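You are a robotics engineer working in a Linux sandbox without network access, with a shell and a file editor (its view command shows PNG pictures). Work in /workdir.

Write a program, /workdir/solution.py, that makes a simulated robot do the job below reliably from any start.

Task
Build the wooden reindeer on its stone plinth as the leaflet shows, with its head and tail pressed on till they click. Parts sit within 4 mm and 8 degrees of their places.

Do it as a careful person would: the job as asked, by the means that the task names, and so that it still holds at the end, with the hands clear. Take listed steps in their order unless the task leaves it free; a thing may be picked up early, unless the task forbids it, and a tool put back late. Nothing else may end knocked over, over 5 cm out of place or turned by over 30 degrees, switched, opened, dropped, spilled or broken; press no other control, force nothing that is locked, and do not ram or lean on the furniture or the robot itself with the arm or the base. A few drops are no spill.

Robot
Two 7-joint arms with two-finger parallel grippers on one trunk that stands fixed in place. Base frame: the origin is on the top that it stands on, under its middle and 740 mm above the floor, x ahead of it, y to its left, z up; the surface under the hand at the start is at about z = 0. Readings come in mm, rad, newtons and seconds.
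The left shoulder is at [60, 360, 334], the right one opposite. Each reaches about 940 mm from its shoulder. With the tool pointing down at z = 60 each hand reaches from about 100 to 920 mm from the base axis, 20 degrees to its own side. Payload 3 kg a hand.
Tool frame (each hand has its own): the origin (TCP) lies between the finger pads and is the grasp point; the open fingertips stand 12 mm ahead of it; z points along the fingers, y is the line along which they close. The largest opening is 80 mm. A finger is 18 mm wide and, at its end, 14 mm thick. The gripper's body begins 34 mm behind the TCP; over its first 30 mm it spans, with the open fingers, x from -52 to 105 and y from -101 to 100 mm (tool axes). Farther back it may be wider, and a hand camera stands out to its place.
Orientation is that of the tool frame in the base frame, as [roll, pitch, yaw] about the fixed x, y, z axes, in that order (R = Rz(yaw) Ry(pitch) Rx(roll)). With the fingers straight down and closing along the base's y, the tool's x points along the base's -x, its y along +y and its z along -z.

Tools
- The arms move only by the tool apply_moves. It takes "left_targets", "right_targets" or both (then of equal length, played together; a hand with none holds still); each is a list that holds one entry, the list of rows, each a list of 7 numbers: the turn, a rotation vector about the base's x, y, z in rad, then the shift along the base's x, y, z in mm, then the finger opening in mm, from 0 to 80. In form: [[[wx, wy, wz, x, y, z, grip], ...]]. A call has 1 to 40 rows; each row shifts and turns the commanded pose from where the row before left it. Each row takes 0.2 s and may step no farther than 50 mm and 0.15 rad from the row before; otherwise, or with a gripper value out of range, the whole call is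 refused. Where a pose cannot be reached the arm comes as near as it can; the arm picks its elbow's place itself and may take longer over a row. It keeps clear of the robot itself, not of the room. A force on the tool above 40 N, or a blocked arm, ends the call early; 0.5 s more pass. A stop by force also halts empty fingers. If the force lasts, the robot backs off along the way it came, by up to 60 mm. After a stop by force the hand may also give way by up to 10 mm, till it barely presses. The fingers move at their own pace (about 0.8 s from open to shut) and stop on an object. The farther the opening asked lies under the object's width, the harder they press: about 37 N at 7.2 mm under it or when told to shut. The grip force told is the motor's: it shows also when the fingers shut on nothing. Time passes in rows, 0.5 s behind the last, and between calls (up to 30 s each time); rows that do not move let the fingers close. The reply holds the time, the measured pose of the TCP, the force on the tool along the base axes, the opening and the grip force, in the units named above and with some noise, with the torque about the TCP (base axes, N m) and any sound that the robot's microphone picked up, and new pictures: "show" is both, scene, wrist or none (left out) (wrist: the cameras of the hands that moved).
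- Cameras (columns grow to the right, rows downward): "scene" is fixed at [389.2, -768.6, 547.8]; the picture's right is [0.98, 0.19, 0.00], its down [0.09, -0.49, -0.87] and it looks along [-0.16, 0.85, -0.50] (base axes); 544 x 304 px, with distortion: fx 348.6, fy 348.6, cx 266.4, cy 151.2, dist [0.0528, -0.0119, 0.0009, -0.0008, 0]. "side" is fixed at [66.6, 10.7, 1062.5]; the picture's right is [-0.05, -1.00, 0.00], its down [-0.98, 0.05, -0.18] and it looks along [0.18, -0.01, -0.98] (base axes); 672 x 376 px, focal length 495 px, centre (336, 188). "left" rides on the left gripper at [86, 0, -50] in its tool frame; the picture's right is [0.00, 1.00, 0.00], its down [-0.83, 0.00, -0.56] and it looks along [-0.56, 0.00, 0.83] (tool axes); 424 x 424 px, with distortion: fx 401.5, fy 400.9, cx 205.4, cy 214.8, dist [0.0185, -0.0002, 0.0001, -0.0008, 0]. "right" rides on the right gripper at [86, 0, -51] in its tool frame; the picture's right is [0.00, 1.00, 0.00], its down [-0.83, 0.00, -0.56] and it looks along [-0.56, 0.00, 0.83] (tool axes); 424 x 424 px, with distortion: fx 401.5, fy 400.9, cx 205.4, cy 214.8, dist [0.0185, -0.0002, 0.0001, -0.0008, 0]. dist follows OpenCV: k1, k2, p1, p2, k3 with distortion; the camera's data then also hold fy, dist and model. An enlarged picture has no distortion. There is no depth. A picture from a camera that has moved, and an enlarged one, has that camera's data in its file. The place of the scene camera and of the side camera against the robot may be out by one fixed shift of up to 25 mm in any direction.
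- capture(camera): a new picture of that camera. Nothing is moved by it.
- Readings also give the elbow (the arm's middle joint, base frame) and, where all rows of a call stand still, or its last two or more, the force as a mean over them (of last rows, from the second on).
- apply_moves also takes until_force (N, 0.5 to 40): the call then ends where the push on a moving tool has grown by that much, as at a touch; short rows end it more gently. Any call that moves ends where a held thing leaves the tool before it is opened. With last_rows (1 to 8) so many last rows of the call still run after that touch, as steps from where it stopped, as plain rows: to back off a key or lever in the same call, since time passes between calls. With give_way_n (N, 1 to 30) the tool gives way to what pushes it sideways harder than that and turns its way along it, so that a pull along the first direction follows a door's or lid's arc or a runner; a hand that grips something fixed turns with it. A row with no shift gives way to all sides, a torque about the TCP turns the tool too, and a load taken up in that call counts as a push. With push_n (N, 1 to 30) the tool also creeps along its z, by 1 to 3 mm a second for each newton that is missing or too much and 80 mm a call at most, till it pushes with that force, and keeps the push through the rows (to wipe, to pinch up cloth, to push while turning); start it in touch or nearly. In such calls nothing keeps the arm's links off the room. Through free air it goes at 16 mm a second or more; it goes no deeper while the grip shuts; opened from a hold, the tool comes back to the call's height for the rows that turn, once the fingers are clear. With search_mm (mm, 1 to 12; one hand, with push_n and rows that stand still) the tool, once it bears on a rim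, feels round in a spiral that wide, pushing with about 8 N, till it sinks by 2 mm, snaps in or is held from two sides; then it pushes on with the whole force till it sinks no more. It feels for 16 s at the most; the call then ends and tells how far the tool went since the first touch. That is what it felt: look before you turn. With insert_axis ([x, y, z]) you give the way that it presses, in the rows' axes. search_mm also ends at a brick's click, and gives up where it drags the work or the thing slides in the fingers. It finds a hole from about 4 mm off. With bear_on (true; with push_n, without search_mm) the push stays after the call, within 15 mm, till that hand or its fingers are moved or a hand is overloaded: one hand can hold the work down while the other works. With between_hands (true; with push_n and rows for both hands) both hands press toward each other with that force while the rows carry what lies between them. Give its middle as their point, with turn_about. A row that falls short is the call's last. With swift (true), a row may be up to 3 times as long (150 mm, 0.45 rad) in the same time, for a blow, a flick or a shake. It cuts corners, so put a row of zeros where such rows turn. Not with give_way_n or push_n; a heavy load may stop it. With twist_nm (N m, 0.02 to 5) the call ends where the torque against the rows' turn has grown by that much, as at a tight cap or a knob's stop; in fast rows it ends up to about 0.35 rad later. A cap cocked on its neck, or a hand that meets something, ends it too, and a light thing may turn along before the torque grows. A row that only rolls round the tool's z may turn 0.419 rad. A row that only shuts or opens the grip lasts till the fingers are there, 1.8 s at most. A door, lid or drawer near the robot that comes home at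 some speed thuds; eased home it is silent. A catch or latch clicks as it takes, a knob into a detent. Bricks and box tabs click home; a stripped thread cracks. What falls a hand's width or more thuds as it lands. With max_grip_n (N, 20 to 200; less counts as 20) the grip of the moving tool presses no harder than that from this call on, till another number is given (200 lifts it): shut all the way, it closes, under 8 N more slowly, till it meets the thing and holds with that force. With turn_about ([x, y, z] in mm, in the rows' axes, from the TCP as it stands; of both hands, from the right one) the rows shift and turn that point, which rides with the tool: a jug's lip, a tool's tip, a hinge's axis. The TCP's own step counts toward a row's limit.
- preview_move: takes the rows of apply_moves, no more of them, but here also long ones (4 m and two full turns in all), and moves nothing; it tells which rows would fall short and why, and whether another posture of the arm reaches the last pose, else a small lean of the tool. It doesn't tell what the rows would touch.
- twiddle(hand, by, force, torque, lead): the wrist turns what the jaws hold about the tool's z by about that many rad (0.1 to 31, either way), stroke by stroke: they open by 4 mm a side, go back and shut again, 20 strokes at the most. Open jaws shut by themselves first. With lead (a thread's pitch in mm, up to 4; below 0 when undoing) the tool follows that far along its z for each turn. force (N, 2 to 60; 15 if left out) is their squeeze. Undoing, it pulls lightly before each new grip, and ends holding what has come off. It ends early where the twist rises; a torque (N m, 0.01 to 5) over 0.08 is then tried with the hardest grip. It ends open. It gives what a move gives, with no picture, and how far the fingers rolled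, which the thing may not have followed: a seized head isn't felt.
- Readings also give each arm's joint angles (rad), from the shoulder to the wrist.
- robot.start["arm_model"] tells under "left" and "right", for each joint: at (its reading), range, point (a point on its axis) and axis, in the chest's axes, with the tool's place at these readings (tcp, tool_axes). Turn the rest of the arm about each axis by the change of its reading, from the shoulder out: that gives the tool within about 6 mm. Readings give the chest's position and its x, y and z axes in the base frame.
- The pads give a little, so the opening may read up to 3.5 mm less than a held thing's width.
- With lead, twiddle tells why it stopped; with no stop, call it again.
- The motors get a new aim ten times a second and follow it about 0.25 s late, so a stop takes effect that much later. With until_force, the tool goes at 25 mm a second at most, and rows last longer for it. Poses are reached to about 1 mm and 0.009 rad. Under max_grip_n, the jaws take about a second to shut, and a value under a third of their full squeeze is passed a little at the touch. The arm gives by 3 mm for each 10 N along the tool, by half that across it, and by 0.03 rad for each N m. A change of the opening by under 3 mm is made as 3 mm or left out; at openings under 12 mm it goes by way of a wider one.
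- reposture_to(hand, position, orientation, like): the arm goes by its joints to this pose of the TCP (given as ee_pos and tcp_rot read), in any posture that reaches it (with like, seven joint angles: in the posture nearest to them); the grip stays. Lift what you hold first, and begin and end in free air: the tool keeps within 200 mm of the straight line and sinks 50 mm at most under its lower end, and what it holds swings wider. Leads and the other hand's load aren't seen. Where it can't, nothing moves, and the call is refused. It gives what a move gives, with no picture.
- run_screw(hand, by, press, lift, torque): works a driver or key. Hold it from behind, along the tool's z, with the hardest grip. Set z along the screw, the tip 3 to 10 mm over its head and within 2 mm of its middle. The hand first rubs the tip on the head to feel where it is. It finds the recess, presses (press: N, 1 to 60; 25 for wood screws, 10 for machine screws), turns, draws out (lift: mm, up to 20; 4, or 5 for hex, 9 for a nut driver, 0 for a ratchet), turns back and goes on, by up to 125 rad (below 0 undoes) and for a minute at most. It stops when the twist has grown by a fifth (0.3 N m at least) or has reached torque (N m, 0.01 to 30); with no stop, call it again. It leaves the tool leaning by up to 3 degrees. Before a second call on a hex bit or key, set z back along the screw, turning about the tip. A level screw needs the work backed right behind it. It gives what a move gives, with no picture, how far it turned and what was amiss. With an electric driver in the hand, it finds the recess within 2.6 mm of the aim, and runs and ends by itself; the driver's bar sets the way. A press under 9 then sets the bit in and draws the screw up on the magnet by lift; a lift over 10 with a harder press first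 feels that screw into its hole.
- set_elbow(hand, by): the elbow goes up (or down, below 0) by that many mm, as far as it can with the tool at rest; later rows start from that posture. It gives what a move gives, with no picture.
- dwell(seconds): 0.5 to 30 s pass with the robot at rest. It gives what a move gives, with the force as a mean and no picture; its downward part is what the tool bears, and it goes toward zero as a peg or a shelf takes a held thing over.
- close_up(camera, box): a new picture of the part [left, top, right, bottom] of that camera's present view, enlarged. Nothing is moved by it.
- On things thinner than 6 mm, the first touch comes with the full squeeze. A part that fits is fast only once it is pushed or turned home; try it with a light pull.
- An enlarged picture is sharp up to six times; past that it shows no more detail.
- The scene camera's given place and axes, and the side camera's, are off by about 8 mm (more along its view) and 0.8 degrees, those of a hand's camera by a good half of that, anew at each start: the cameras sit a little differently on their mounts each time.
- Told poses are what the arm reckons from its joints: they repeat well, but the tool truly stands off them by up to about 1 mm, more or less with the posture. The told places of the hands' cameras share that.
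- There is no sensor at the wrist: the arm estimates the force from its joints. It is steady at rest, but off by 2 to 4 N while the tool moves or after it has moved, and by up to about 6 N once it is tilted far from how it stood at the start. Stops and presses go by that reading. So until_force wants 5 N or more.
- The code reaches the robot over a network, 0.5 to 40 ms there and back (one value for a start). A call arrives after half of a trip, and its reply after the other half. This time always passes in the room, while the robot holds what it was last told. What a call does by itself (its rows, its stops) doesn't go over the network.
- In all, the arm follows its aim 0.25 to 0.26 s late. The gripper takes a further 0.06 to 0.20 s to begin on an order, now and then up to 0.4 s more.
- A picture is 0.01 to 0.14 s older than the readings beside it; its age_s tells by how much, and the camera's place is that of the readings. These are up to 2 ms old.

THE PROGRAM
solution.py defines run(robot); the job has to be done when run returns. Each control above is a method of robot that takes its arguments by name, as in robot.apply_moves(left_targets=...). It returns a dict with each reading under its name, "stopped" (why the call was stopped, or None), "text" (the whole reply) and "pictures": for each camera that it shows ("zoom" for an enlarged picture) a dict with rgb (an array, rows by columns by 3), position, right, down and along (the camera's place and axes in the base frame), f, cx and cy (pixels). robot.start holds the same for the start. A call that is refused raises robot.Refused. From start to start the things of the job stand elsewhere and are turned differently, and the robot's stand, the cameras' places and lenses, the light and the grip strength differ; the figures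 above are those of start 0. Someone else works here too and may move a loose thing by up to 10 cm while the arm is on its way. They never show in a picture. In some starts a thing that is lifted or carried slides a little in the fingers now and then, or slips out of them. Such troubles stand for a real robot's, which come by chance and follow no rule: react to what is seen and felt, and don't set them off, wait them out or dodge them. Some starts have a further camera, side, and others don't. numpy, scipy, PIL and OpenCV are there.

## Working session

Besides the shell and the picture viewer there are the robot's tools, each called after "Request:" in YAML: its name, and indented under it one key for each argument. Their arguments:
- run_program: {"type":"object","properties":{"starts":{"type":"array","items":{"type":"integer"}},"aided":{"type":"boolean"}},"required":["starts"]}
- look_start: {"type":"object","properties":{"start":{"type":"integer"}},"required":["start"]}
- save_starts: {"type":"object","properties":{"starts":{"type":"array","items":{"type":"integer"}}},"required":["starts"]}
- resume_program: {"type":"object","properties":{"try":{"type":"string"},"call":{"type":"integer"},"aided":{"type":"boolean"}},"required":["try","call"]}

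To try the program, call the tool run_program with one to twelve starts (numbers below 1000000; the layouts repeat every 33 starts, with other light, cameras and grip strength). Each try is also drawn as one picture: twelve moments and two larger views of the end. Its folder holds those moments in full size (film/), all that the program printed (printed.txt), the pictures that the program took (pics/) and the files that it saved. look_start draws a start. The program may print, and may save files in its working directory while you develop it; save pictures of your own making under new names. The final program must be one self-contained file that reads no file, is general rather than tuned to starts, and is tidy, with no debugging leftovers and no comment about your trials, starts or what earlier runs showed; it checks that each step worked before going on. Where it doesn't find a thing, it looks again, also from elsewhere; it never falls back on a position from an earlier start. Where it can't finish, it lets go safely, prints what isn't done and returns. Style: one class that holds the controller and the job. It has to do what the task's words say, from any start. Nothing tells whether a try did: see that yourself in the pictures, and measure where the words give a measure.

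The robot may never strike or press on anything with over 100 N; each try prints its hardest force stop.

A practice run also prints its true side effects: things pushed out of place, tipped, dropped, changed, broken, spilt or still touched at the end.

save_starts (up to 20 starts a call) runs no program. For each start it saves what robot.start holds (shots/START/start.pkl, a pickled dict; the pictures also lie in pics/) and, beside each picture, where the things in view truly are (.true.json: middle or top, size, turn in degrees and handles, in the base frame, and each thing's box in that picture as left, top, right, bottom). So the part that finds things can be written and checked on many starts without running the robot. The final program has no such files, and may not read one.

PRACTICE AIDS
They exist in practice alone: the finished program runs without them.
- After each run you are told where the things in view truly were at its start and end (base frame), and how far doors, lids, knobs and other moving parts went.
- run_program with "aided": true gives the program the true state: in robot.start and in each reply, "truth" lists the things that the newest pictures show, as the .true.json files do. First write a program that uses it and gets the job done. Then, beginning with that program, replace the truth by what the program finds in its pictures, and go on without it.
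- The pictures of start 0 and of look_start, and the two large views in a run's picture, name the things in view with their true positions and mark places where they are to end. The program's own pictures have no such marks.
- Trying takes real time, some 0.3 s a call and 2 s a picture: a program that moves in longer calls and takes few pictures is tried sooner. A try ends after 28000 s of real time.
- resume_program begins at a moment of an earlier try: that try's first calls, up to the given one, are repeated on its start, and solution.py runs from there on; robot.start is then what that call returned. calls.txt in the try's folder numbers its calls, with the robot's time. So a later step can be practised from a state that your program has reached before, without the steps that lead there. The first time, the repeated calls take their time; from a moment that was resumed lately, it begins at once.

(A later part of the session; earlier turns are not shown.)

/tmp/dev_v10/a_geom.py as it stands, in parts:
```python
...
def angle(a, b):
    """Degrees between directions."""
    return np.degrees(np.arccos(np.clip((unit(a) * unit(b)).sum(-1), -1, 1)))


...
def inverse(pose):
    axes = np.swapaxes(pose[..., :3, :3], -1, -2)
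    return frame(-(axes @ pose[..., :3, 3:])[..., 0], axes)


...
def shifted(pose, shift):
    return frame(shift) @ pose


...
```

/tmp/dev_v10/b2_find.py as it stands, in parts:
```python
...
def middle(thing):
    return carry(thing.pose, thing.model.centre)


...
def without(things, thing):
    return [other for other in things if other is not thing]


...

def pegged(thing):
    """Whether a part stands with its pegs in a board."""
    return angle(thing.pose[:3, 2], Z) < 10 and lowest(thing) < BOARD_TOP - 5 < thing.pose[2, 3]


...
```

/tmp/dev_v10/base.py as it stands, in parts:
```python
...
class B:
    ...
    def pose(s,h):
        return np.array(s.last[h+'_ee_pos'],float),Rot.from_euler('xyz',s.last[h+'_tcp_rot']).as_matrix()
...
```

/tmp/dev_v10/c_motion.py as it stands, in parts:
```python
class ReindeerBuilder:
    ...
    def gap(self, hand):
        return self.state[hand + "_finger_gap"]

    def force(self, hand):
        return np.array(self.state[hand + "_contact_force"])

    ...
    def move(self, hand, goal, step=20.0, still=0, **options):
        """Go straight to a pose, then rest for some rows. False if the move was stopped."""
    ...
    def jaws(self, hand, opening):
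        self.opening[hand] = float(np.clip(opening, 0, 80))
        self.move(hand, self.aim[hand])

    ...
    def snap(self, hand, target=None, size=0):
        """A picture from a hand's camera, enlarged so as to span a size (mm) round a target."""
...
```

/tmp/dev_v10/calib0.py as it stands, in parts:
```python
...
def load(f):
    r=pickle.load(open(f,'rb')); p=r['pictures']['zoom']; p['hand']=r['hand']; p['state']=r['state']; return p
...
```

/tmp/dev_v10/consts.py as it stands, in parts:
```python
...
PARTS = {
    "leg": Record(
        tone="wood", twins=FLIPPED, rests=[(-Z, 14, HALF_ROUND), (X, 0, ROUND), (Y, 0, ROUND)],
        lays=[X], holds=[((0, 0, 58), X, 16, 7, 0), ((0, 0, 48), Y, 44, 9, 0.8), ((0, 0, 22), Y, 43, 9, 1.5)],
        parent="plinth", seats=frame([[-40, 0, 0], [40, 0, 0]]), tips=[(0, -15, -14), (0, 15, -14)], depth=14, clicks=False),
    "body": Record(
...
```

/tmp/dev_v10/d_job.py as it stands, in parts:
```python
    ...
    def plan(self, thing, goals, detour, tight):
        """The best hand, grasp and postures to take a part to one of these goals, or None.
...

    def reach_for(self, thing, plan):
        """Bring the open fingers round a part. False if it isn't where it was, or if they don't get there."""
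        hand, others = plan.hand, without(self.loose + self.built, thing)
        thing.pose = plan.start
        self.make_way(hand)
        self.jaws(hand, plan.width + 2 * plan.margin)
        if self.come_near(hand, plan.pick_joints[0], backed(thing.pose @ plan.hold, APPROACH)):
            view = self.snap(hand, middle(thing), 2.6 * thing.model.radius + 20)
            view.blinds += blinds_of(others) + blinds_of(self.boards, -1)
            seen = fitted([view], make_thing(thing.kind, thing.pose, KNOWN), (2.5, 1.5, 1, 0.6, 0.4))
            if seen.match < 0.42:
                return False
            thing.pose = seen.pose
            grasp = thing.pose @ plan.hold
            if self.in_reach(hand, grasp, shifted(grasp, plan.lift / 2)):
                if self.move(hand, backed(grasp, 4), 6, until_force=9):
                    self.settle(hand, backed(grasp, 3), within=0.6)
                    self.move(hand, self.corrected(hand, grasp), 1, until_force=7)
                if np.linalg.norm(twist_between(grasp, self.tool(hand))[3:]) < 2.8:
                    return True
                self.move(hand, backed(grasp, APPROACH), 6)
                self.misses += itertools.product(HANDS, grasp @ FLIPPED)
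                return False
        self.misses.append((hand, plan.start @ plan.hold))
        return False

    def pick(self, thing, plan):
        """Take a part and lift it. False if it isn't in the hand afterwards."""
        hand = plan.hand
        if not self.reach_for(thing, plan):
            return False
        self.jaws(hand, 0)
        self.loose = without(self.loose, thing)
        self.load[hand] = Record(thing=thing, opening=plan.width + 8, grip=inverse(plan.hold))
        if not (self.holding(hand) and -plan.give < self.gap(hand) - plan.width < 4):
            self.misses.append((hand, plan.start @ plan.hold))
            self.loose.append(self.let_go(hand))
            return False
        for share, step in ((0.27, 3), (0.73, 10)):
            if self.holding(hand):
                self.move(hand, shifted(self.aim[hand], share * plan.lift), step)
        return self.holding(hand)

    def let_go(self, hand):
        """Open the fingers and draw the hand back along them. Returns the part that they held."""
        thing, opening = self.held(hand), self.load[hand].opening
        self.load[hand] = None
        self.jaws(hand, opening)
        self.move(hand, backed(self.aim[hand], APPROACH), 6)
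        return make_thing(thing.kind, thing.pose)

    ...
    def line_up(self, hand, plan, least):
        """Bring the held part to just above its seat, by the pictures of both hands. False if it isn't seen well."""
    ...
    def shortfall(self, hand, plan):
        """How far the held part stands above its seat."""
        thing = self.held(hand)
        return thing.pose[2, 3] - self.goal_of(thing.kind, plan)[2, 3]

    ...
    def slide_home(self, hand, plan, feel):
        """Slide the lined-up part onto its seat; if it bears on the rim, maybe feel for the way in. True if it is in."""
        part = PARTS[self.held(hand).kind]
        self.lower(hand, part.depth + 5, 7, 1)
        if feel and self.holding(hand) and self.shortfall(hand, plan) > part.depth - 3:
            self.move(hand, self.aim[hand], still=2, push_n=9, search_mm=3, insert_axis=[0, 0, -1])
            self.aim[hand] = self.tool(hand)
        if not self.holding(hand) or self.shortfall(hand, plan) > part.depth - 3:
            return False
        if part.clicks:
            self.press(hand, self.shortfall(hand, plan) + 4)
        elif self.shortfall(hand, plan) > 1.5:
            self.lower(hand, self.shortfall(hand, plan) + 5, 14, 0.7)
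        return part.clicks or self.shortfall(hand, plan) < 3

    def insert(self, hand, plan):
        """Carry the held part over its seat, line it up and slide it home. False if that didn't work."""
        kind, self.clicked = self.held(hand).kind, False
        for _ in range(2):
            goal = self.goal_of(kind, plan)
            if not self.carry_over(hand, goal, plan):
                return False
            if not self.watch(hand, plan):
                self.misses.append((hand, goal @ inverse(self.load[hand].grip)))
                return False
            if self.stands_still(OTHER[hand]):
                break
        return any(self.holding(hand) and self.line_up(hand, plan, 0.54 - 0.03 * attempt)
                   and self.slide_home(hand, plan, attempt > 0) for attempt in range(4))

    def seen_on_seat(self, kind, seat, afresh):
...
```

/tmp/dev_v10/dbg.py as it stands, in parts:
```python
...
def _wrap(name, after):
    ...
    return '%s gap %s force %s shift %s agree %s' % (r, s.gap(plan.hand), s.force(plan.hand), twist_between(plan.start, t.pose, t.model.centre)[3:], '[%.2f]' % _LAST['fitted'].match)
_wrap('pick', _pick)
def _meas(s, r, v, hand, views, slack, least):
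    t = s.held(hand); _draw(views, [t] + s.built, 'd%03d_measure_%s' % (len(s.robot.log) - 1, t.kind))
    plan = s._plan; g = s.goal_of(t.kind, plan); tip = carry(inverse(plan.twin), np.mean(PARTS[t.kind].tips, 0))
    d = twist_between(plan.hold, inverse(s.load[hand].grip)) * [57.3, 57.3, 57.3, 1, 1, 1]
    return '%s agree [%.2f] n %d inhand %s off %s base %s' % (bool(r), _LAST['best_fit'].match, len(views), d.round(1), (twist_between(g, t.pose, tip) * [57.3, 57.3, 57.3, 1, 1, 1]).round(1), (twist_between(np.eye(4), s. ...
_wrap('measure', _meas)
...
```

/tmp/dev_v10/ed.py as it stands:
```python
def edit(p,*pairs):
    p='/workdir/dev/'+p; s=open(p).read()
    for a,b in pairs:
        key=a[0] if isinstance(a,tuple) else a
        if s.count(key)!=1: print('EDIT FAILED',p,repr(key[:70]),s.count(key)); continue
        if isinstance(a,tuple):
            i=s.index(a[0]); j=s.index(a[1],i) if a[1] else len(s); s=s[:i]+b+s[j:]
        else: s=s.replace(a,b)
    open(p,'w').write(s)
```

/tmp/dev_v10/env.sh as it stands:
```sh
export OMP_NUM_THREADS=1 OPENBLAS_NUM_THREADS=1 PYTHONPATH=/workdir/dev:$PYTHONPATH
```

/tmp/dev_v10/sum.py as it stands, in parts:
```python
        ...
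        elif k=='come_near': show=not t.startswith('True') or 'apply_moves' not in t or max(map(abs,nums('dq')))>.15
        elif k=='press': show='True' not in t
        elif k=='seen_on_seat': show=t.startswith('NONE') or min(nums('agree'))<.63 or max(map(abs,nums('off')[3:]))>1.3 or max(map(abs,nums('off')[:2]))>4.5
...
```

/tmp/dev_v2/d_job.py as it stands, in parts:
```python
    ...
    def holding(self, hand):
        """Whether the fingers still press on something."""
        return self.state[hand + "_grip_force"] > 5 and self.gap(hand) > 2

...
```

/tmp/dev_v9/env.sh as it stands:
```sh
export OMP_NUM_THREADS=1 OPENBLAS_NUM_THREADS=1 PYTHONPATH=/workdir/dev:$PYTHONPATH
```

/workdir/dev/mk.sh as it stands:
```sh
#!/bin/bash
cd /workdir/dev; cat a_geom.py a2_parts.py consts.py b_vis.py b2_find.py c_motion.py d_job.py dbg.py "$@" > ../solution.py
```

```bash
cd /workdir; . dev/env.sh; cd dev; python - <<'E'
from ed import edit
edit('d_job.py',
('''    def reach_for(self, thing, plan):
''','''    def tare(self, hand):
        """The upward force that is read for an empty hand after it has risen."""
        start = self.aim[hand]
        self.move(hand, shifted(start, 6 * Z), 3)
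        reading = self.force(hand)[2]
        self.move(hand, start, 3)
        return reading

    def reach_for(self, thing, plan):
'''),
('''            view = self.snap(hand, middle(thing), 2.6 * thing.model.radius + 20)
''','''            plan.tare = self.tare(hand) if upright(thing) else -np.inf
            view = self.snap(hand, middle(thing), 2.6 * thing.model.radius + 20)
'''),
(('''    def pick(self, thing, plan):''','''    def let_go(self, hand):'''),
'''    def lift(self, hand, plan):
        """Lift the gripped part. If it is too heavy, because its board hangs on a jammed peg, set it back and return False."""
        start = self.aim[hand]
        for share, step in ((0.27, 3), (0.73, 10)):
            if self.holding(hand):
                self.move(hand, shifted(self.aim[hand], share * plan.lift), step)
            if self.holding(hand) and self.force(hand)[2] < plan.tare - 4:
                self.move(hand, start, 2, until_force=14)
                return False
        return True

    def pick(self, thing, plan):
        """Take a part and lift it. False if it isn't in the hand afterwards."""
        hand = plan.hand
        if not self.reach_for(thing, plan):
            return False
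        self.jaws(hand, 0)
        self.loose = without(self.loose, thing)
        self.load[hand] = Record(thing=thing, opening=plan.width + 8, grip=inverse(plan.hold))
        if not (self.holding(hand) and -plan.give < self.gap(hand) - plan.width < 4 and self.lift(hand, plan)):
            self.misses.append((hand, plan.start @ plan.hold))
            self.loose.append(self.let_go(hand))
            return False
        return self.holding(hand)

'''),
('''        if not self.holding(hand) or self.shortfall(hand, plan) > part.depth - 3:
            return False
''','''        if not (self.holding(hand) and -3 < self.shortfall(hand, plan) < part.depth - 3):
            return False
'''),
('''        return any(self.holding(hand) and self.line_up(hand, plan, 0.54 - 0.03 * attempt)
                   and self.slide_home(hand, plan, attempt > 0) for attempt in range(4))
''','''        if any(self.holding(hand) and self.line_up(hand, plan, 0.54 - 0.03 * attempt)
               and self.slide_home(hand, plan, attempt > 0) for attempt in range(4)):
            return True
        if self.holding(hand) and self.shortfall(hand, plan) < -3:
            raise RuntimeError(f"the {PARTS[kind].parent} is no longer in its place")
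        return False
'''))
edit('b2_find.py',
('''def pegged(thing):
    """Whether a part stands with its pegs in a board."""
    return angle(thing.pose[:3, 2], Z) < 10 and lowest''','''def upright(thing):
    return angle(thing.pose[:3, 2], Z) < 10


def pegged(thing):
    """Whether a part stands with its pegs in a board."""
    return upright(thing) and lowest'''))
edit('dbg.py',
("_wrap('pick', _pick)\n","""_wrap('pick', _pick)
def _lift(s, r, v, hand, plan):
    fs = [rep[hand + '_contact_force'][2] for n, k, rep in s.robot.log[-3:] if n == 'apply_moves']
    return '%s %s %s tare %.1f after %s' % (r, hand, s.load[hand].thing.kind, plan.tare, fs)
_wrap('lift', _lift)
"""))
edit('sum.py',("        elif k=='press':","        elif k=='lift': show=t.startswith('False')\n        elif k=='press':"))
E
grep -n "upright" *.py | head -20; grep -n "^class Record\|Record =" -A4 a_geom.py; cd ..; ./dev/mk.sh; python -c "import solution"
```

```text
a2_parts.py:184:    """An upright obstacle between two corners."""
b2_find.py:446:def upright(thing):
b2_find.py:452:    return upright(thing) and lowest(thing) < BOARD_TOP - 5 < thing.pose[2, 3]
b2_find.py:460:def upright_twin(thing):
d_job.py:257:        starts, ends = upright_twin(thing) @ twins, (goals[:, None] @ twins).reshape(-1, 4, 4)
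d_job.py:325:        starts, own = upright_twin(thing) @ PARTS[thing.kind].twins, grasps(thing.kind)[2][..., None]
d_job.py:392:            plan.tare = self.tare(hand) if upright(thing) else -np.inf
```

Request:
run_program:
  starts: [525,531,537,545,551,557]

```text
start 525: the program ran to its end; ended at 902 s after 563 calls; force stops 0; side effects: none; picture: runs/036_start525/film.png
truly, at the start (base frame, mm): stone plinth middle [349.0, 88.0, 11.0], turned 161.0 degrees; leg pair middle [241.0, 271.0, 53.0], turned -89.0 degrees; leg pair middle [240.0, 341.0, 53.0], turned -89.0 degrees; reindeer body middle [418.0, 304.0, 60.0], turned 109.0 degrees; red collar middle [190.0, -259.0, 16.0], turned -158.0 degrees; antler middle [356.0, -178.0, 44.0], turned -90.0 degrees; antler middle [357.0, -238.0, 44.0], turned -90.0 degrees; reindeer head middle [258.0, -265.0, 34.0], turned -90.0 degrees; white tail middle [321.0, -93.0, 8.0], turned 156.0 degrees; reindeer leaflet middle [591.0, 283.0, 133.0], turned -91.0 degrees; first reindeer parts board middle [324.0, 357.0, 9.0], turned -89.0 degrees; second reindeer parts board middle [343.0, -263.0, 13.0], turned -90.0 degrees
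truly, at the end (base frame, mm): stone plinth middle [349.0, 88.0, 11.0], turned 161.0 degrees; leg pair middle [311.0, 101.0, 57.0], turned 161.0 degrees; leg pair middle [386.0, 75.0, 57.0], turned 161.0 degrees; reindeer body middle [349.0, 88.0, 134.0], turned -19.0 degrees; red collar middle [390.0, 74.0, 138.0], turned 146.0 degrees; antler middle [397.0, 101.0, 222.0], turned -19.0 degrees; antler middle [379.0, 48.0, 222.0], turned 161.0 degrees; reindeer head middle [405.0, 69.0, 180.0], turned -19.0 degrees; white tail middle [304.0, 104.0, 140.0], turned 92.0 degrees

start 531: the program ran to its end; ended at 884 s after 529 calls; force stops 0; side effects: none; picture: runs/036_start531/film.png
truly, at the start (base frame, mm): stone plinth middle [384.0, -73.0, 11.0], turned -3.0 degrees; leg pair middle [265.0, 144.0, 53.0], turned -90.0 degrees; leg pair middle [146.0, 243.0, 8.0], turned -5.0 degrees; reindeer body middle [412.0, 178.0, 60.0], turned -54.0 degrees; red collar middle [225.0, -180.0, 6.0], turned 24.0 degrees; antler middle [349.0, -263.0, 44.0], turned -87.0 degrees; antler middle [352.0, -323.0, 44.0], turned -87.0 degrees; reindeer head middle [254.0, -354.0, 34.0], turned -87.0 degrees; white tail middle [441.0, -193.0, 8.0], turned -31.0 degrees; reindeer leaflet middle [619.0, 204.0, 133.0], turned -91.0 degrees; second reindeer parts board middle [339.0, -349.0, 13.0], turned -87.0 degrees; first reindeer parts board middle [350.0, 230.0, 9.0], turned -90.0 degrees
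truly, at the end (base frame, mm): stone plinth middle [384.0, -73.0, 11.0], turned -3.0 degrees; leg pair middle [344.0, -72.0, 57.0], turned 178.0 degrees; leg pair middle [424.0, -75.0, 57.0], turned -1.0 degrees; reindeer body middle [384.0, -73.0, 134.0], turned 178.0 degrees; red collar middle [342.0, -72.0, 138.0], turned 6.0 degrees; antler middle [342.0, -99.0, 223.0], turned 177.0 degrees; antler middle [346.0, -44.0, 222.0], turned -3.0 degrees; reindeer head middle [325.0, -71.0, 180.0], turned 177.0 degrees; white tail middle [432.0, -75.0, 140.0], turned -73.0 degrees

start 537: the program ran to its end; ended at 780 s after 479 calls; force stops 0; side effects: none; picture: runs/036_start537/film.png
truly, at the start (base frame, mm): stone plinth middle [493.0, 12.0, 11.0], turned 172.0 degrees; leg pair middle [230.0, 265.0, 53.0], turned -100.0 degrees; leg pair middle [242.0, 334.0, 53.0], turned -100.0 degrees; reindeer body middle [389.0, 190.0, 60.0], turned -170.0 degrees; red collar middle [166.0, -247.0, 6.0], turned -18.0 degrees; antler middle [362.0, -137.0, 44.0], turned -88.0 degrees; antler middle [364.0, -197.0, 44.0], turned -88.0 degrees; reindeer head middle [266.0, -227.0, 34.0], turned -88.0 degrees; white tail middle [334.0, -386.0, 8.0], turned -174.0 degrees; second reindeer parts board middle [351.0, -222.0, 13.0], turned -88.0 degrees; reindeer leaflet middle [615.0, 325.0, 133.0], turned -90.0 degrees
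truly, at the end (base frame, mm): stone plinth middle [493.0, 12.0, 11.0], turned 172.0 degrees; leg pair middle [533.0, 7.0, 57.0], turned 172.0 degrees; leg pair middle [453.0, 18.0, 57.0], turned 172.0 degrees; reindeer body middle [494.0, 13.0, 134.0], turned 172.0 degrees; red collar middle [451.0, 19.0, 138.0], turned 18.0 degrees; antler middle [457.0, 46.0, 222.0], turned -9.0 degrees; antler middle [449.0, -9.0, 222.0], turned 171.0 degrees; reindeer head middle [435.0, 21.0, 180.0], turned 171.0 degrees; white tail middle [541.0, 6.0, 140.0], turned -101.0 degrees

start 545: the program ran to its end; ended at 864 s after 556 calls; force stops 0; side effects: none; picture: runs/036_start545/film.png
truly, at the start (base frame, mm): stone plinth middle [365.0, -40.0, 11.0], turned -14.0 degrees; leg pair middle [250.0, 185.0, 53.0], turned -90.0 degrees; leg pair middle [128.0, 201.0, 8.0], turned -56.0 degrees; reindeer body middle [427.0, 185.0, 60.0], turned -161.0 degrees; red collar middle [158.0, -235.0, 6.0], turned -157.0 degrees; antler middle [371.0, -221.0, 44.0], turned -96.0 degrees; antler middle [365.0, -281.0, 44.0], turned -96.0 degrees; reindeer head middle [263.0, -297.0, 34.0], turned -96.0 degrees; white tail middle [322.0, -489.0, 8.0], turned -160.0 degrees; reindeer leaflet middle [615.0, 225.0, 133.0], turned -90.0 degrees; second reindeer parts board middle [348.0, -304.0, 13.0], turned -96.0 degrees; first reindeer parts board middle [335.0, 270.0, 9.0], turned -90.0 degrees
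truly, at the end (base frame, mm): stone plinth middle [365.0, -40.0, 11.0], turned -14.0 degrees; leg pair middle [326.0, -31.0, 57.0], turned 166.0 degrees; leg pair middle [404.0, -50.0, 57.0], turned 166.0 degrees; reindeer body middle [365.0, -40.0, 134.0], turned 167.0 degrees; red collar middle [323.0, -30.0, 138.0], turned -99.0 degrees; antler middle [319.0, -58.0, 222.0], turned 166.0 degrees; antler middle [332.0, -3.0, 222.0], turned -14.0 degrees; reindeer head middle [307.0, -26.0, 180.0], turned 166.0 degrees; white tail middle [412.0, -51.0, 140.0], turned -58.0 degrees

start 551: the program ran to its end; ended at 792 s after 482 calls; force stops 0; side effects: none; picture: runs/036_start551/film.png
truly, at the start (base frame, mm): stone plinth middle [325.0, -37.0, 11.0], turned 55.0 degrees; leg pair middle [274.0, 193.0, 53.0], turned -90.0 degrees; leg pair middle [105.0, 149.0, 8.0], turned -131.0 degrees; reindeer body middle [430.0, 322.0, 60.0], turned -27.0 degrees; red collar middle [247.0, -277.0, 24.0], turned -6.0 degrees; antler middle [375.0, -296.0, 44.0], turned -101.0 degrees; antler middle [363.0, -355.0, 44.0], turned -101.0 degrees; reindeer head middle [261.0, -362.0, 34.0], turned -101.0 degrees; white tail middle [331.0, -420.0, 26.0], turned -101.0 degrees; reindeer leaflet middle [623.0, 209.0, 133.0], turned -90.0 degrees; second reindeer parts board middle [345.0, -376.0, 13.0], turned -101.0 degrees; first reindeer parts board middle [359.0, 278.0, 9.0], turned -90.0 degrees
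truly, at the end (base frame, mm): stone plinth middle [325.0, -37.0, 11.0], turned 55.0 degrees; leg pair middle [301.0, -70.0, 57.0], turned -125.0 degrees; leg pair middle [348.0, -4.0, 57.0], turned -126.0 degrees; reindeer body middle [324.0, -37.0, 134.0], turned 55.0 degrees; red collar middle [350.0, -2.0, 138.0], turned 19.0 degrees; antler middle [371.0, -19.0, 223.0], turned -124.0 degrees; antler middle [325.0, 13.0, 223.0], turned 56.0 degrees; reindeer head middle [358.0, 12.0, 181.0], turned 56.0 degrees; white tail middle [297.0, -76.0, 140.0], turned 20.0 degrees

start 557: the program ran to its end; ended at 1352 s after 437 calls; force stops 0; side effects: none; picture: runs/036_start557/film.png
truly, at the start (base frame, mm): stone plinth middle [336.0, -12.0, 11.0], turned -107.0 degrees; leg pair middle [200.0, 235.0, 53.0], turned -90.0 degrees; leg pair middle [44.0, 173.0, 8.0], turned 156.0 degrees; reindeer body middle [321.0, 315.0, 60.0], turned -18.0 degrees; red collar middle [115.0, -223.0, 6.0], turned 101.0 degrees; antler middle [331.0, -229.0, 44.0], turned -98.0 degrees; antler middle [323.0, -288.0, 44.0], turned -98.0 degrees; reindeer head middle [221.0, -300.0, 34.0], turned -98.0 degrees; white tail middle [294.0, -355.0, 26.0], turned -98.0 degrees; second reindeer parts board middle [305.0, -311.0, 13.0], turned -98.0 degrees; reindeer leaflet middle [552.0, 319.0, 133.0], turned -87.0 degrees
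truly, at the end (base frame, mm): stone plinth middle [336.0, -12.0, 11.0], turned -107.0 degrees; leg pair middle [324.0, -50.0, 57.0], turned -107.0 degrees; leg pair middle [347.0, 26.0, 57.0], turned -107.0 degrees; reindeer body middle [336.0, -12.0, 134.0], turned -107.0 degrees; red collar middle [589.0, 78.0, 6.0], turned 131.0 degrees; antler middle [331.0, -229.0, 44.0], turned -98.0 degrees; antler middle [323.0, -288.0, 44.0], turned -98.0 degrees; reindeer head middle [221.0, -300.0, 34.0], turned -98.0 degrees; white tail middle [294.0, -355.0, 26.0], turned -98.0 degrees
ENDED BY ine 2389, in run
    try: b.build()
         ~~~~~~~^^
  File "solution.py", line 2214, in build
    raise RuntimeError(f"the {kind} could not be fitted")
RuntimeError: the collar could not be fitted
```

```bash
cd /workdir; . dev/env.sh; python dev/sum.py 036_start557 | cut -c1-190 | head -120
```

```text
== 036_start557
46 best_plan DETOUR right cost 9.0 w 43 hold [-8.3 0. 20.7] slant 31 30
STOP 59 apply_moves stopped in row 5 (right hand): the held thing left the tool
59 pick False gap 0.0 force [-0.3 -2.1 -2.9] shift [-1.15 1.79 0.74] agree [0.84] 
59 fit_part leg FALSE (9s)
67 best_plan DETOUR right cost 8.8 w 43 hold [-9.2 0. 19.5] slant 16 15
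STOP 85 reposture_to stopped (right hand): the held thing left the tool
NOTE 85 [('heard', 'thud'), ('stopped (right hand)', 'the held thing left the tool')]
85 carry_over FAILED 
85 fit_part leg FALSE (9s)
108 search [335.5 -12.6 22.1] yaw 72.8 tilt 0.1 boards ['[285.2 319.9 18.3] yaw 90.0 tilt 0.1', '[ 302.9 -311.4 18.3] yaw 81.6 tilt 0.0']
166 come_near True right last reposture_to dq [-0.01 0.01 0.01 -0. -0.02 0.01 0.01] 
STOP 278 reposture_to stopped (left hand): the held thing left the tool
NOTE 278 [('heard', 'thud'), ('stopped (left hand)', 'the held thing left the tool')]
278 carry_over FAILED 
280 fit_part collar FALSE (13s)
312 search [335.5 -12.6 22.1] yaw 72.8 tilt 0.1 boards ['[284.9 319.7 18.4] yaw 90.0 tilt 0.1', '[ 302.9 -311.4 18.3] yaw 81.6 tilt 0.0']
312 best_plan None (61s)
312 pinch_plan None (4s)
312 blocker None 
312 touch None 
312 touch None 
312 touch None 
312 touch None 
312 touch None 
312 touch None 
312 touch None 
312 touch None 
312 touch None 
312 touch None 
312 touch None 
312 touch None 
312 touch None 
312 touch None 
312 touch None 
312 touch None 
312 touch None 
312 touch None 
312 touch None 
312 touch None 
312 touch None 
312 touch None 
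312 touch None 
312 touch None 
312 touch None 
312 touch None 
312 touch None 
312 drag DRAG 
312 fit_part collar FALSE (99s)
319 best_plan None (61s)
319 pinch_plan None (4s)
319 blocker None 
319 touch None 
319 touch None 
319 touch None 
319 touch None 
319 touch None 
319 touch None 
319 touch None 
319 touch None 
319 touch None 
319 touch None 
319 touch None 
319 touch None 
319 touch None 
319 touch None 
319 touch None 
319 touch None 
319 touch None 
319 touch None 
319 touch None 
319 touch None 
319 touch None 
319 touch None 
319 touch None 
319 touch None 
319 touch None 
319 touch None 
319 touch None 
319 drag DRAG 
319 fit_part collar FALSE (68s)
324 best_plan None (61s)
324 pinch_plan None (4s)
324 blocker None 
324 touch None 
324 touch None 
324 touch None 
324 touch None 
324 touch None 
324 touch None 
324 touch None 
324 touch None 
324 touch None 
324 touch None 
324 touch None 
324 touch None 
324 touch None 
324 touch None 
324 touch None 
324 touch None 
324 touch None 
324 touch None 
324 touch None 
324 touch None 
324 touch None 
324 touch None 
324 touch None 
324 touch None 
324 touch None 
324 touch None 
324 touch None 
324 drag DRAG 
324 fit_part collar FALSE (68s)
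330 best_plan None (59s)
330 pinch_plan None (4s)
330 blocker None 
330 touch None 
330 touch None 
330 touch None 
330 touch None 
```

```bash
cd /workdir; grep -h " lift: " runs/036_*/trace.txt | cut -c1-120
```

```text
64 lift: True right leg tare -2.4 after [-3.0, -2.2, -3.2] 
121 lift: True right leg tare -2.2 after [-1.2, -1.0, -1.0] 
171 lift: False left body tare 1.2 after [1.4, -3.0, -0.9] 
194 lift: False left body tare 2.3 after [2.8, -1.8, 0.1] 
220 lift: True right body tare -3.1 after [-2.3, -3.5, -5.1] 
273 lift: True left collar tare -inf after [0.4, -0.1, -0.4] 
337 lift: True left head tare 1.5 after [0.0, -1.6, 0.3] 
395 lift: True left antler tare -0.4 after [1.6, -2.0, -0.9] 
462 lift: True right antler tare -2.7 after [-1.9, -0.4, -2.8] 
511 lift: True right tail tare -inf after [-3.7, -2.3, -3.0] 
63 lift: True right leg tare -inf after [-1.2, -2.5, -2.6] 
113 lift: True right leg tare -1.2 after [-1.4, -1.9, -1.8] 
169 lift: True right body tare -1.5 after [-0.9, -2.2, -3.0] 
195 lift: True right body tare -1.4 after [4.1, -2.2, -3.5] 
245 lift: True left collar tare -0.8 after [-1.1, -1.8, 0.8] 
294 lift: True left head tare -0.7 after [-0.8, -0.5, -1.6] 
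350 lift: True left antler tare 0.5 after [-2.3, -1.0, -2.9] 
418 lift: True left antler tare -2.4 after [-1.7, -0.5, -1.4] 
462 lift: True right tail tare -inf after [0.2, -2.3, -1.2] 
488 lift: True right tail tare -inf after [1.5, -0.7, -2.1] 
64 lift: True right leg tare 0.1 after [1.5, -0.4, 0.8] 
111 lift: True right leg tare 0.7 after [0.7, 1.0, -0.6] 
161 lift: True left body tare -0.7 after [0.7, -2.7, -0.4] 
205 lift: True left collar tare -inf after [0.9, -1.0, 0.4] 
259 lift: True left head tare -1.6 after [-0.9, -0.8, -0.8] 
316 lift: True right antler tare 0.5 after [1.1, 0.5, 0.3] 
369 lift: True right antler tare 1.8 after [2.7, 0.2, 0.7] 
415 lift: True right tail tare -inf after [1.1, -0.2, 0.3] 
439 lift: True right tail tare -inf after [1.5, -0.6, 0.3] 
61 lift: True right leg tare -inf after [-0.6, -1.6, -0.1] 
89 lift: True right leg tare -inf after [-0.4, -1.3, -0.3] 
136 lift: True right leg tare 0.0 after [0.7, -1.4, -1.4] 
214 lift: True left body tare -0.9 after [0.5, -2.7, -2.2] 
261 lift: True left collar tare -inf after [0.2, -1.9, -0.9] 
320 lift: True left head tare -1.4 after [0.2, -2.0, -1.6] 
379 lift: True right antler tare -0.1 after [0.1, -1.3, -2.0] 
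434 lift: True left antler tare 0.0 after [0.4, 1.1, -0.5] 
485 lift: True right tail tare -inf after [-0.6, -2.0, -0.1] 
58 lift: True right leg tare -inf after [-1.0, -2.6, -2.7] 
86 lift: True right leg tare -inf after [-2.8, -4.4, -3.1] 
139 lift: True right leg tare -2.2 after [-2.7, -4.5, -2.6] 
189 lift: True right body tare -2.7 after [-1.0, -3.8, -4.9] 
240 lift: True left collar tare -inf after [1.6, -1.5, -0.7] 
293 lift: True left head tare -0.5 after [0.7, -1.0, -1.1] 
346 lift: True right antler tare -2.4 after [-1.0, -2.5, -1.9] 
397 lift: True right antler tare -0.9 after [-0.6, -2.4, -3.8] 
448 lift: True left tail tare -2.1 after [-0.6, -1.9, -1.4] 
59 lift: True right leg tare -inf after [-2.7, -3.7, -2.9] 
82 lift: True right leg tare -inf after [-1.0, -2.2, -3.7] 
124 lift: True left leg tare -inf after [1.3, -1.4, -1.0] 
176 lift: True right leg tare -2.0 after [-1.1, -2.9, -3.1] 
223 lift: True right body tare -1.3 after [-1.3, -4.6, -5.2] 
276 lift: True left collar tare -inf after [1.0, -1.1, 0.2] 
```

View /workdir/runs/036_start557/film.png

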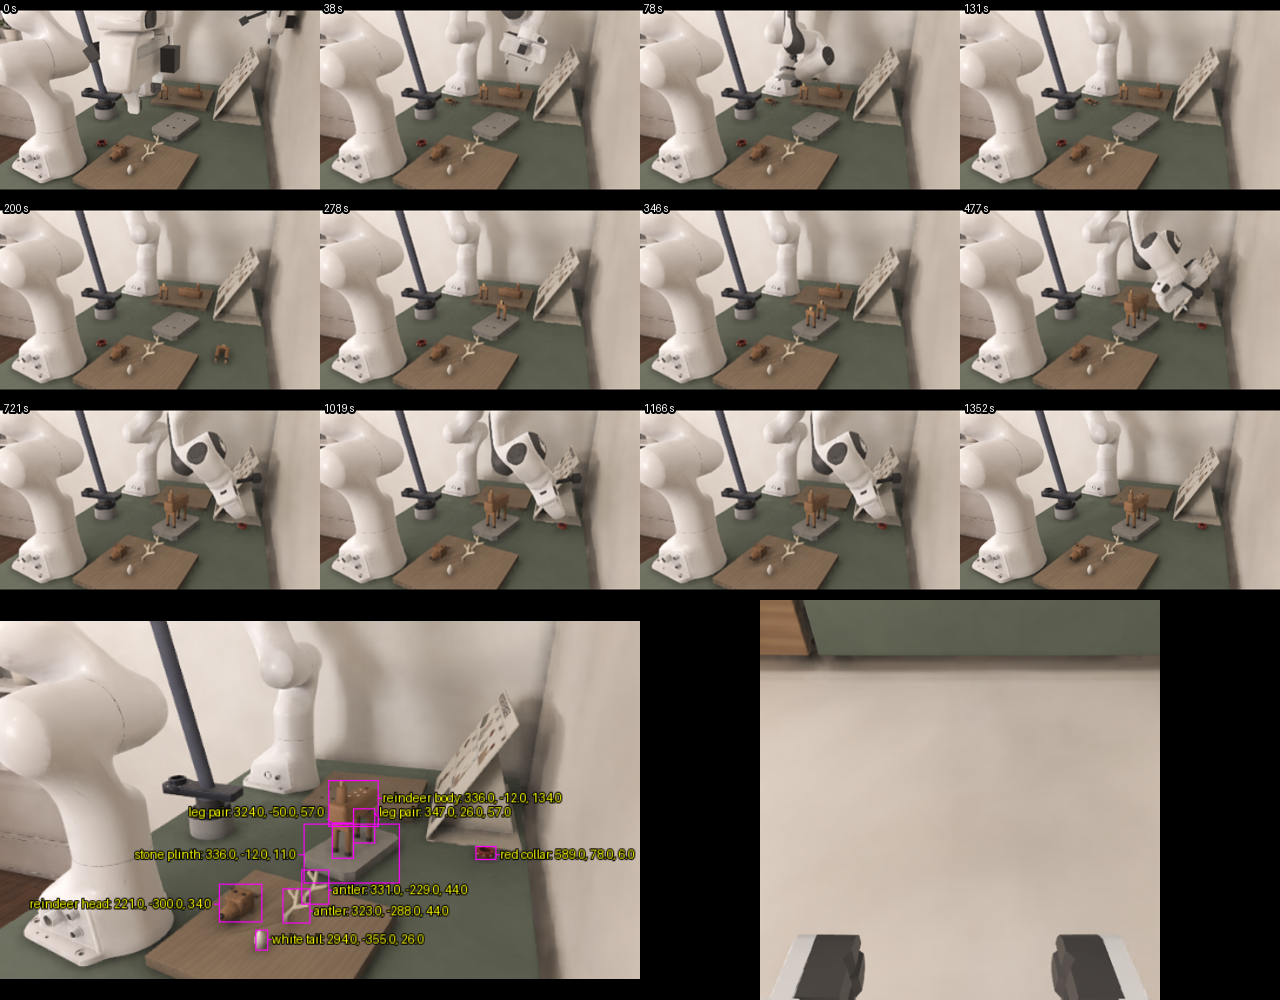

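```bash
cd /workdir; . dev/env.sh; cat dev/thumbtest.py; grep -n "def finger_room" -B2 -A32 dev/b2_find.py; grep -n "def hand_shape" -A28 dev/a2_parts.py; grep -n "def downward" -A8 dev/*.py | head -20; grep -n "follow_sheet\|inspect" runs/036_start557/trace.txt | tail -6 | cut -c1-200
```

```text
"""Kinematic dry run of all moves of the job, without pictures."""
import sys,time; sys.path.insert(0,'/workdir/dev')
from plantest import *
S._p=lambda *a: None
class Ref(Exception): pass
class Fake:
    Refused=Ref; log=[]
    def __init__(s,b): s.b=b; s.q={h:PARKED.copy() for h in HANDS}; s.gap={h:80. for h in HANDS}; s.width=0
    def reply(s):
        r=dict(stopped=None,text='',time_s=0)
        for h in HANDS:
            t=forward(s.b.arms[h],s.q[h][None])[0][0]
            r.update({h+'_ee_pos':t[:3,3],h+'_tcp_rot':Rotation.from_matrix(t[:3,:3]).as_euler('xyz'),h+'_joint angles':s.q[h].copy(),h+'_finger_gap':s.gap[h] or s.width,h+'_grip_force':30*(s.gap[h]==0),h+'_contact_force':[0,0,0]})
        return r
    def reposture_to(s,hand,position,like,orientation): s.q[hand]=np.array(like); return s.reply()
    def preview_move(s,**k): return dict(text='')
    def apply_moves(s,**k):
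        h='left' if 'left_targets' in k else 'right'; t=s.b.aim[h]; arm=copy.copy(s.b.arms[h]); arm.low=arm.low-.1; arm.high=arm.high+.1
        for row in k[h+'_targets'][0]:
            t=nudged(t,np.array(row[:6]),t[:3,3]); s.q[h]=solve(arm,t[None],s.q[h][None])[0][0]; s.gap[h]=row[6]
        return s.reply()
S._draw=lambda *a: None
ReindeerBuilder.snap=lambda s,h,*a: Record(pose=s.camera(h))

for n in range(33):
  notes=[]
  for flip in (0,1):
    b=world(n); b.robot=f=Fake(b); b.state=f.reply(); b.aim={h:b.tool(h) for h in HANDS}
    b.press=lambda *a: notes.append('%s%.0f'%(a[0][0],angle(b.tool(a[0])[:3,2],-Z)))
    b.lower=lambda *a: True
    for kind in ORDER:
        thing=next(t for t in b.loose if t.kind==kind); b.loose=without(b.loose,thing)
        seats=b.seats(kind); seat=seats[0]
        if kind=='body':
            c=b.choice(kind,seats); seat=seats[np.abs(seats-c).sum((1,2)).argmax()] if flip else c[0]
        new=make_thing(kind,seat)
        if PARTS[kind].clicks:
            k=len(notes); b.thumb(make_thing(kind,shifted(seat,1.2*Z)))
            if len(notes)==k: notes.append(kind+'!!')
        b.built.append(new)
  print(n,' '.join(notes),end=' | ',flush=True)
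67:def hand_shape(gap, camera):
68-    """The gripper in its tool frame, with or without its camera."""
69-    solids = [solid([[sx * x, sy * 102, z] for sx in (-1, 1) for sy in (-1, 1) for x, z in ((19, -34), (31, -112))], "hand"),
70-              block([24, 30, 32], [-41, 0, -66], "hand")]
71-    solids += [block([26, 26, 26], [93, 0, -67], "hand", 0, turn(Y, -34))] * camera
72-    pad = [(9, -6.5), (9, 9), (6, 12.3)]
73-    shank = [(9, 8, -6.5), (9, 15, -6.5), (10.5, 11, -34), (10.5, 26.5, -34), (10.5, 26.5, -22)]
74-    for side in (-1, 1):
75-        solids += [solid([[sx * x, side * (gap / 2 + y), z] for sx in (-1, 1) for x, z in pad for y in (0, 14.5)], "hand"),
76-                   solid([[sx * x, side * (gap / 2 + y), z] for sx in (-1, 1) for x, y, z in shank], "hand")]
77-    return shape(solids)
78-
79-
80-def finger_points(gap):
81-    """Points on both fingers in the tool frame, at one opening or at each of many."""
82-    finger = [(x, y, z) for x in (-9, -3, 3, 9) for y in (0, 7, 14.5) for z in (-6, 1.5, 9) if y != 7 or abs(x) == 9]
83-    finger += [(x, y, 12.3) for x in (-6, 0, 6) for y in (0, 7, 14.5)]
84-    finger += [(x, y, z) for x in (-10.5, 0, 10.5) for y, z in ((11, -15), (21, -15), (11, -26), (26.5, -24))]
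85-    points = finger + np.multiply.outer(gap / 2, Y[None])
86-    return np.concatenate([points * [1, -1, 1], points], -2)
87-
88-
89-# ---------------------------------------------------------------- arms
90-
91-REST_POSTURE = np.array([0, -0.1, 0, 2.3, 0, 0.8, -0.6])
92-PARKED = np.array([0, -0.6, 0, 2.1, 0, 1.4, 0])
93-JOINT_MARGINS = np.array([0.12] * 6 + [0.24])
94-BACK_LEAN = -1.12  # leaning farther back than this, an arm doesn't keep its elbow where it is asked to
95-JOINT_COSTS = np.array([0.4, 0.6, 0.6, 0.2, 0.45, 0.3, 0.15])
dev/b2_find.py:441:def downward(yaws, slants):
dev/b2_find.py-442-    """The axes of a downward tool with a level closing axis, by yaw and slant."""
dev/b2_find.py-443-    return turn(Z, yaws)[:, None] @ turn(Y, 180 + np.array(slants))
dev/b2_find.py-444-
dev/b2_find.py-445-
dev/b2_find.py-446-def upright(thing):
dev/b2_find.py-447-    return angle(thing.pose[:3, 2], Z) < 10
dev/b2_find.py-448-
dev/b2_find.py-449-
663:407 inspect: True left collar mid [588.9  78.6   6.8] [588.9  78.6   6.8] yaw 4.7 tilt 1.6 agree [0.85] 
696:412 inspect: True left collar mid [588.9  78.4   6.4] [588.9  78.4   6.4] yaw -1.6 tilt 1.2 agree [0.86] 
729:418 inspect: True left collar mid [588.8  78.4   6.7] [588.8  78.4   6.7] yaw 4.4 tilt 1.5 agree [0.85] 
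762:424 inspect: True left collar mid [588.9  78.6   6.5] [588.9  78.6   6.5] yaw 2.1 tilt 1.3 agree [0.85] 
795:430 inspect: True left collar mid [588.9  78.6   6.9] [588.9  78.6   6.9] yaw 4.9 tilt 1.5 agree [0.85] 
828:435 inspect: True left collar mid [589.   78.8   6.4] [589.   78.8   6.4] yaw -2.7 tilt 1.3 agree [0.85] 
```

```bash
cd /workdir; ls runs/036_start557/ | head -50; ls runs/036_start557/pics | tail -5; grep -n "def find_room" -A32 dev/b2_find.py; grep -n "def collar_shape" -A10 dev/a2_parts.py; grep -n "PALM\|FINGER" dev/a2_parts.py dev/b2_find.py dev/consts.py | head
```

```text
calls.txt
d046_inspect_leg.jpg
d059_pick_leg.jpg
d067_inspect_leg.jpg
d090_inspect_leg.jpg
d133_measure_leg.jpg
d139_measure_leg.jpg
d143_measure_leg.jpg
d153_seat_leg.jpg
d161_inspect_leg.jpg
d186_measure_leg.jpg
d192_measure_leg.jpg
d195_measure_leg.jpg
d201_seat_leg.jpg
d207_inspect_body.jpg
d232_measure_body.jpg
d237_measure_body.jpg
d242_measure_body.jpg
d253_seat_body.jpg
d261_inspect_collar.jpg
d293_inspect_collar.jpg
d319_inspect_collar.jpg
d324_inspect_collar.jpg
d330_inspect_collar.jpg
d335_inspect_collar.jpg
d341_inspect_collar.jpg
d346_inspect_collar.jpg
d352_inspect_collar.jpg
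d357_inspect_collar.jpg
d363_inspect_collar.jpg
d368_inspect_collar.jpg
d374_inspect_collar.jpg
d379_inspect_collar.jpg
d385_inspect_collar.jpg
d390_inspect_collar.jpg
d396_inspect_collar.jpg
d401_inspect_collar.jpg
d407_inspect_collar.jpg
d412_inspect_collar.jpg
d418_inspect_collar.jpg
d424_inspect_collar.jpg
d430_inspect_collar.jpg
d435_inspect_collar.jpg
film
film.png
log.pkl
pics
printed.txt
solution.py
trace.txt
482_zoom.png
485_zoom.json
485_zoom.png
488_zoom.json
488_zoom.png
228:def find_room(views, tints):
229-    """Where the table's free top ends ahead, to the left and to the right."""
230-    plan = grid((400, 0), (500, 900), 4, 0)
231-    green = cv2.morphologyEx((mosaic(views, plan, "table", tints)[1] > 0.5).astype(np.uint8), cv2.MORPH_OPEN, np.ones((5, 5)))
232-    xs, ys = (plan.low[k] + plan.cell * np.flatnonzero(green.sum(k) > 12) for k in (0, 1))
233-    return Record(far=xs[-1], left=ys[-1], right=ys[0])
234-
235-
236-def find_sheet(views, tints, room):
237-    """The leaflet, by the straight edge of its front foot, with its match from 0 to 1."""
238-    plan = grid(((room.far + 150) / 2, (room.left + room.right) / 2), ((room.far - 350) / 2, (room.left - room.right) / 2), 4, 0)
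239-    image = 1 - sum(mosaic(views, plan, tone, tints)[1] for tone in ("table", "open")) / 2
240-    feet = [find_slab(image, plan, (CORNERS + X) * [16, 210, 0], range(-15, 16))[1] for _ in range(4)]
241-    starts = [make_thing("sheet", shifted(foot, y * Y), LEVEL) for foot in feet for y in range(-30, 31, 15)]
242-    return max((fitted(views, start, (8, 5, 3, 2, 1)) for start in starts), key=lambda sheet: sheet.match)
243-
244-
245-def resting(model, rests):
246-    """The poses in which a part stands, sticks or lies on the plane z = 0, with its middle over the origin."""
247-    poses = []
248-    for down, sunk, yaws in rests:
249-        for axes in turn(Z, np.array(yaws)) @ swing(down, -Z):
250-            poses.append(frame([*-(axes @ model.centre)[:2], -(model.corners @ axes[2]).min() - sunk], axes))
251-    return np.array(poses)
252-
253-
254-def hunt(views, kind, centre, reach, tints, floors, rests):
255-    """Poses near a place in which a part's silhouette fits the colours of views, best first, with their scores."""
256-    model, tone = MODELS[kind], PARTS[kind].tone
257-    cell = float(np.clip(model.radius / 30, 0.8, 1.8))
258-    poses = np.vstack([frame([*centre[:2], floor]) @ resting(model, rests) for floor in floors])
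259-    height = carry(poses, model.centre)[:, 2].mean()
260-    pieces = [(s.tone == tone, carry(poses, s.points)) for s in model.solids if not s.paint]
26:def collar_shape():
27-    wall = ((17.3, -6), (17.3, 6), (12.3, 6), (11.1, 4.8), (11.1, -4.8), (12.3, -6))
28-    return shape([solid([[r * np.cos(a), r * np.sin(a), z] for a in np.radians([start, start + 18]) for r, z in wall], "red")
29-                  for start in range(0, 360, 18)], boxes=[(np.eye(4), np.array([17.0, 17.0, 6.0]))])
30-
31-
32-def head_shape():
33-    solids = [block([36, 34, 32], [0, 0, 16], "wood", 3.4),
34-              turned([(13.3, 17), (9, 42.2), (5.8, 46)], [0, 0, 14.5], "wood", turn(Y, 90)),
35-              ball(5, [46, 0, 17.3], "dark"), disc(4.3, [0, 0, 0], "hole")]
36-    for side in (-1, 1):
dev/a2_parts.py:97:PALM_BALLS = np.array([(x, y, -39, 5) for x in (-14, 0, 14) for y in np.linspace(-96, 96, 17)]
dev/a2_parts.py:212:    return np.concatenate([distance(carry(tools[batch], PALM_BALLS[:, :3]), PALM_BALLS[:, 3], obstacles, cap)
dev/b2_find.py:433:    hand = np.maximum((finger_points(0) @ downs.T).max(0) + 1, (PALM_BALLS[:, :3] @ downs.T + PALM_BALLS[:, 3:]).max(0) + 4)
```

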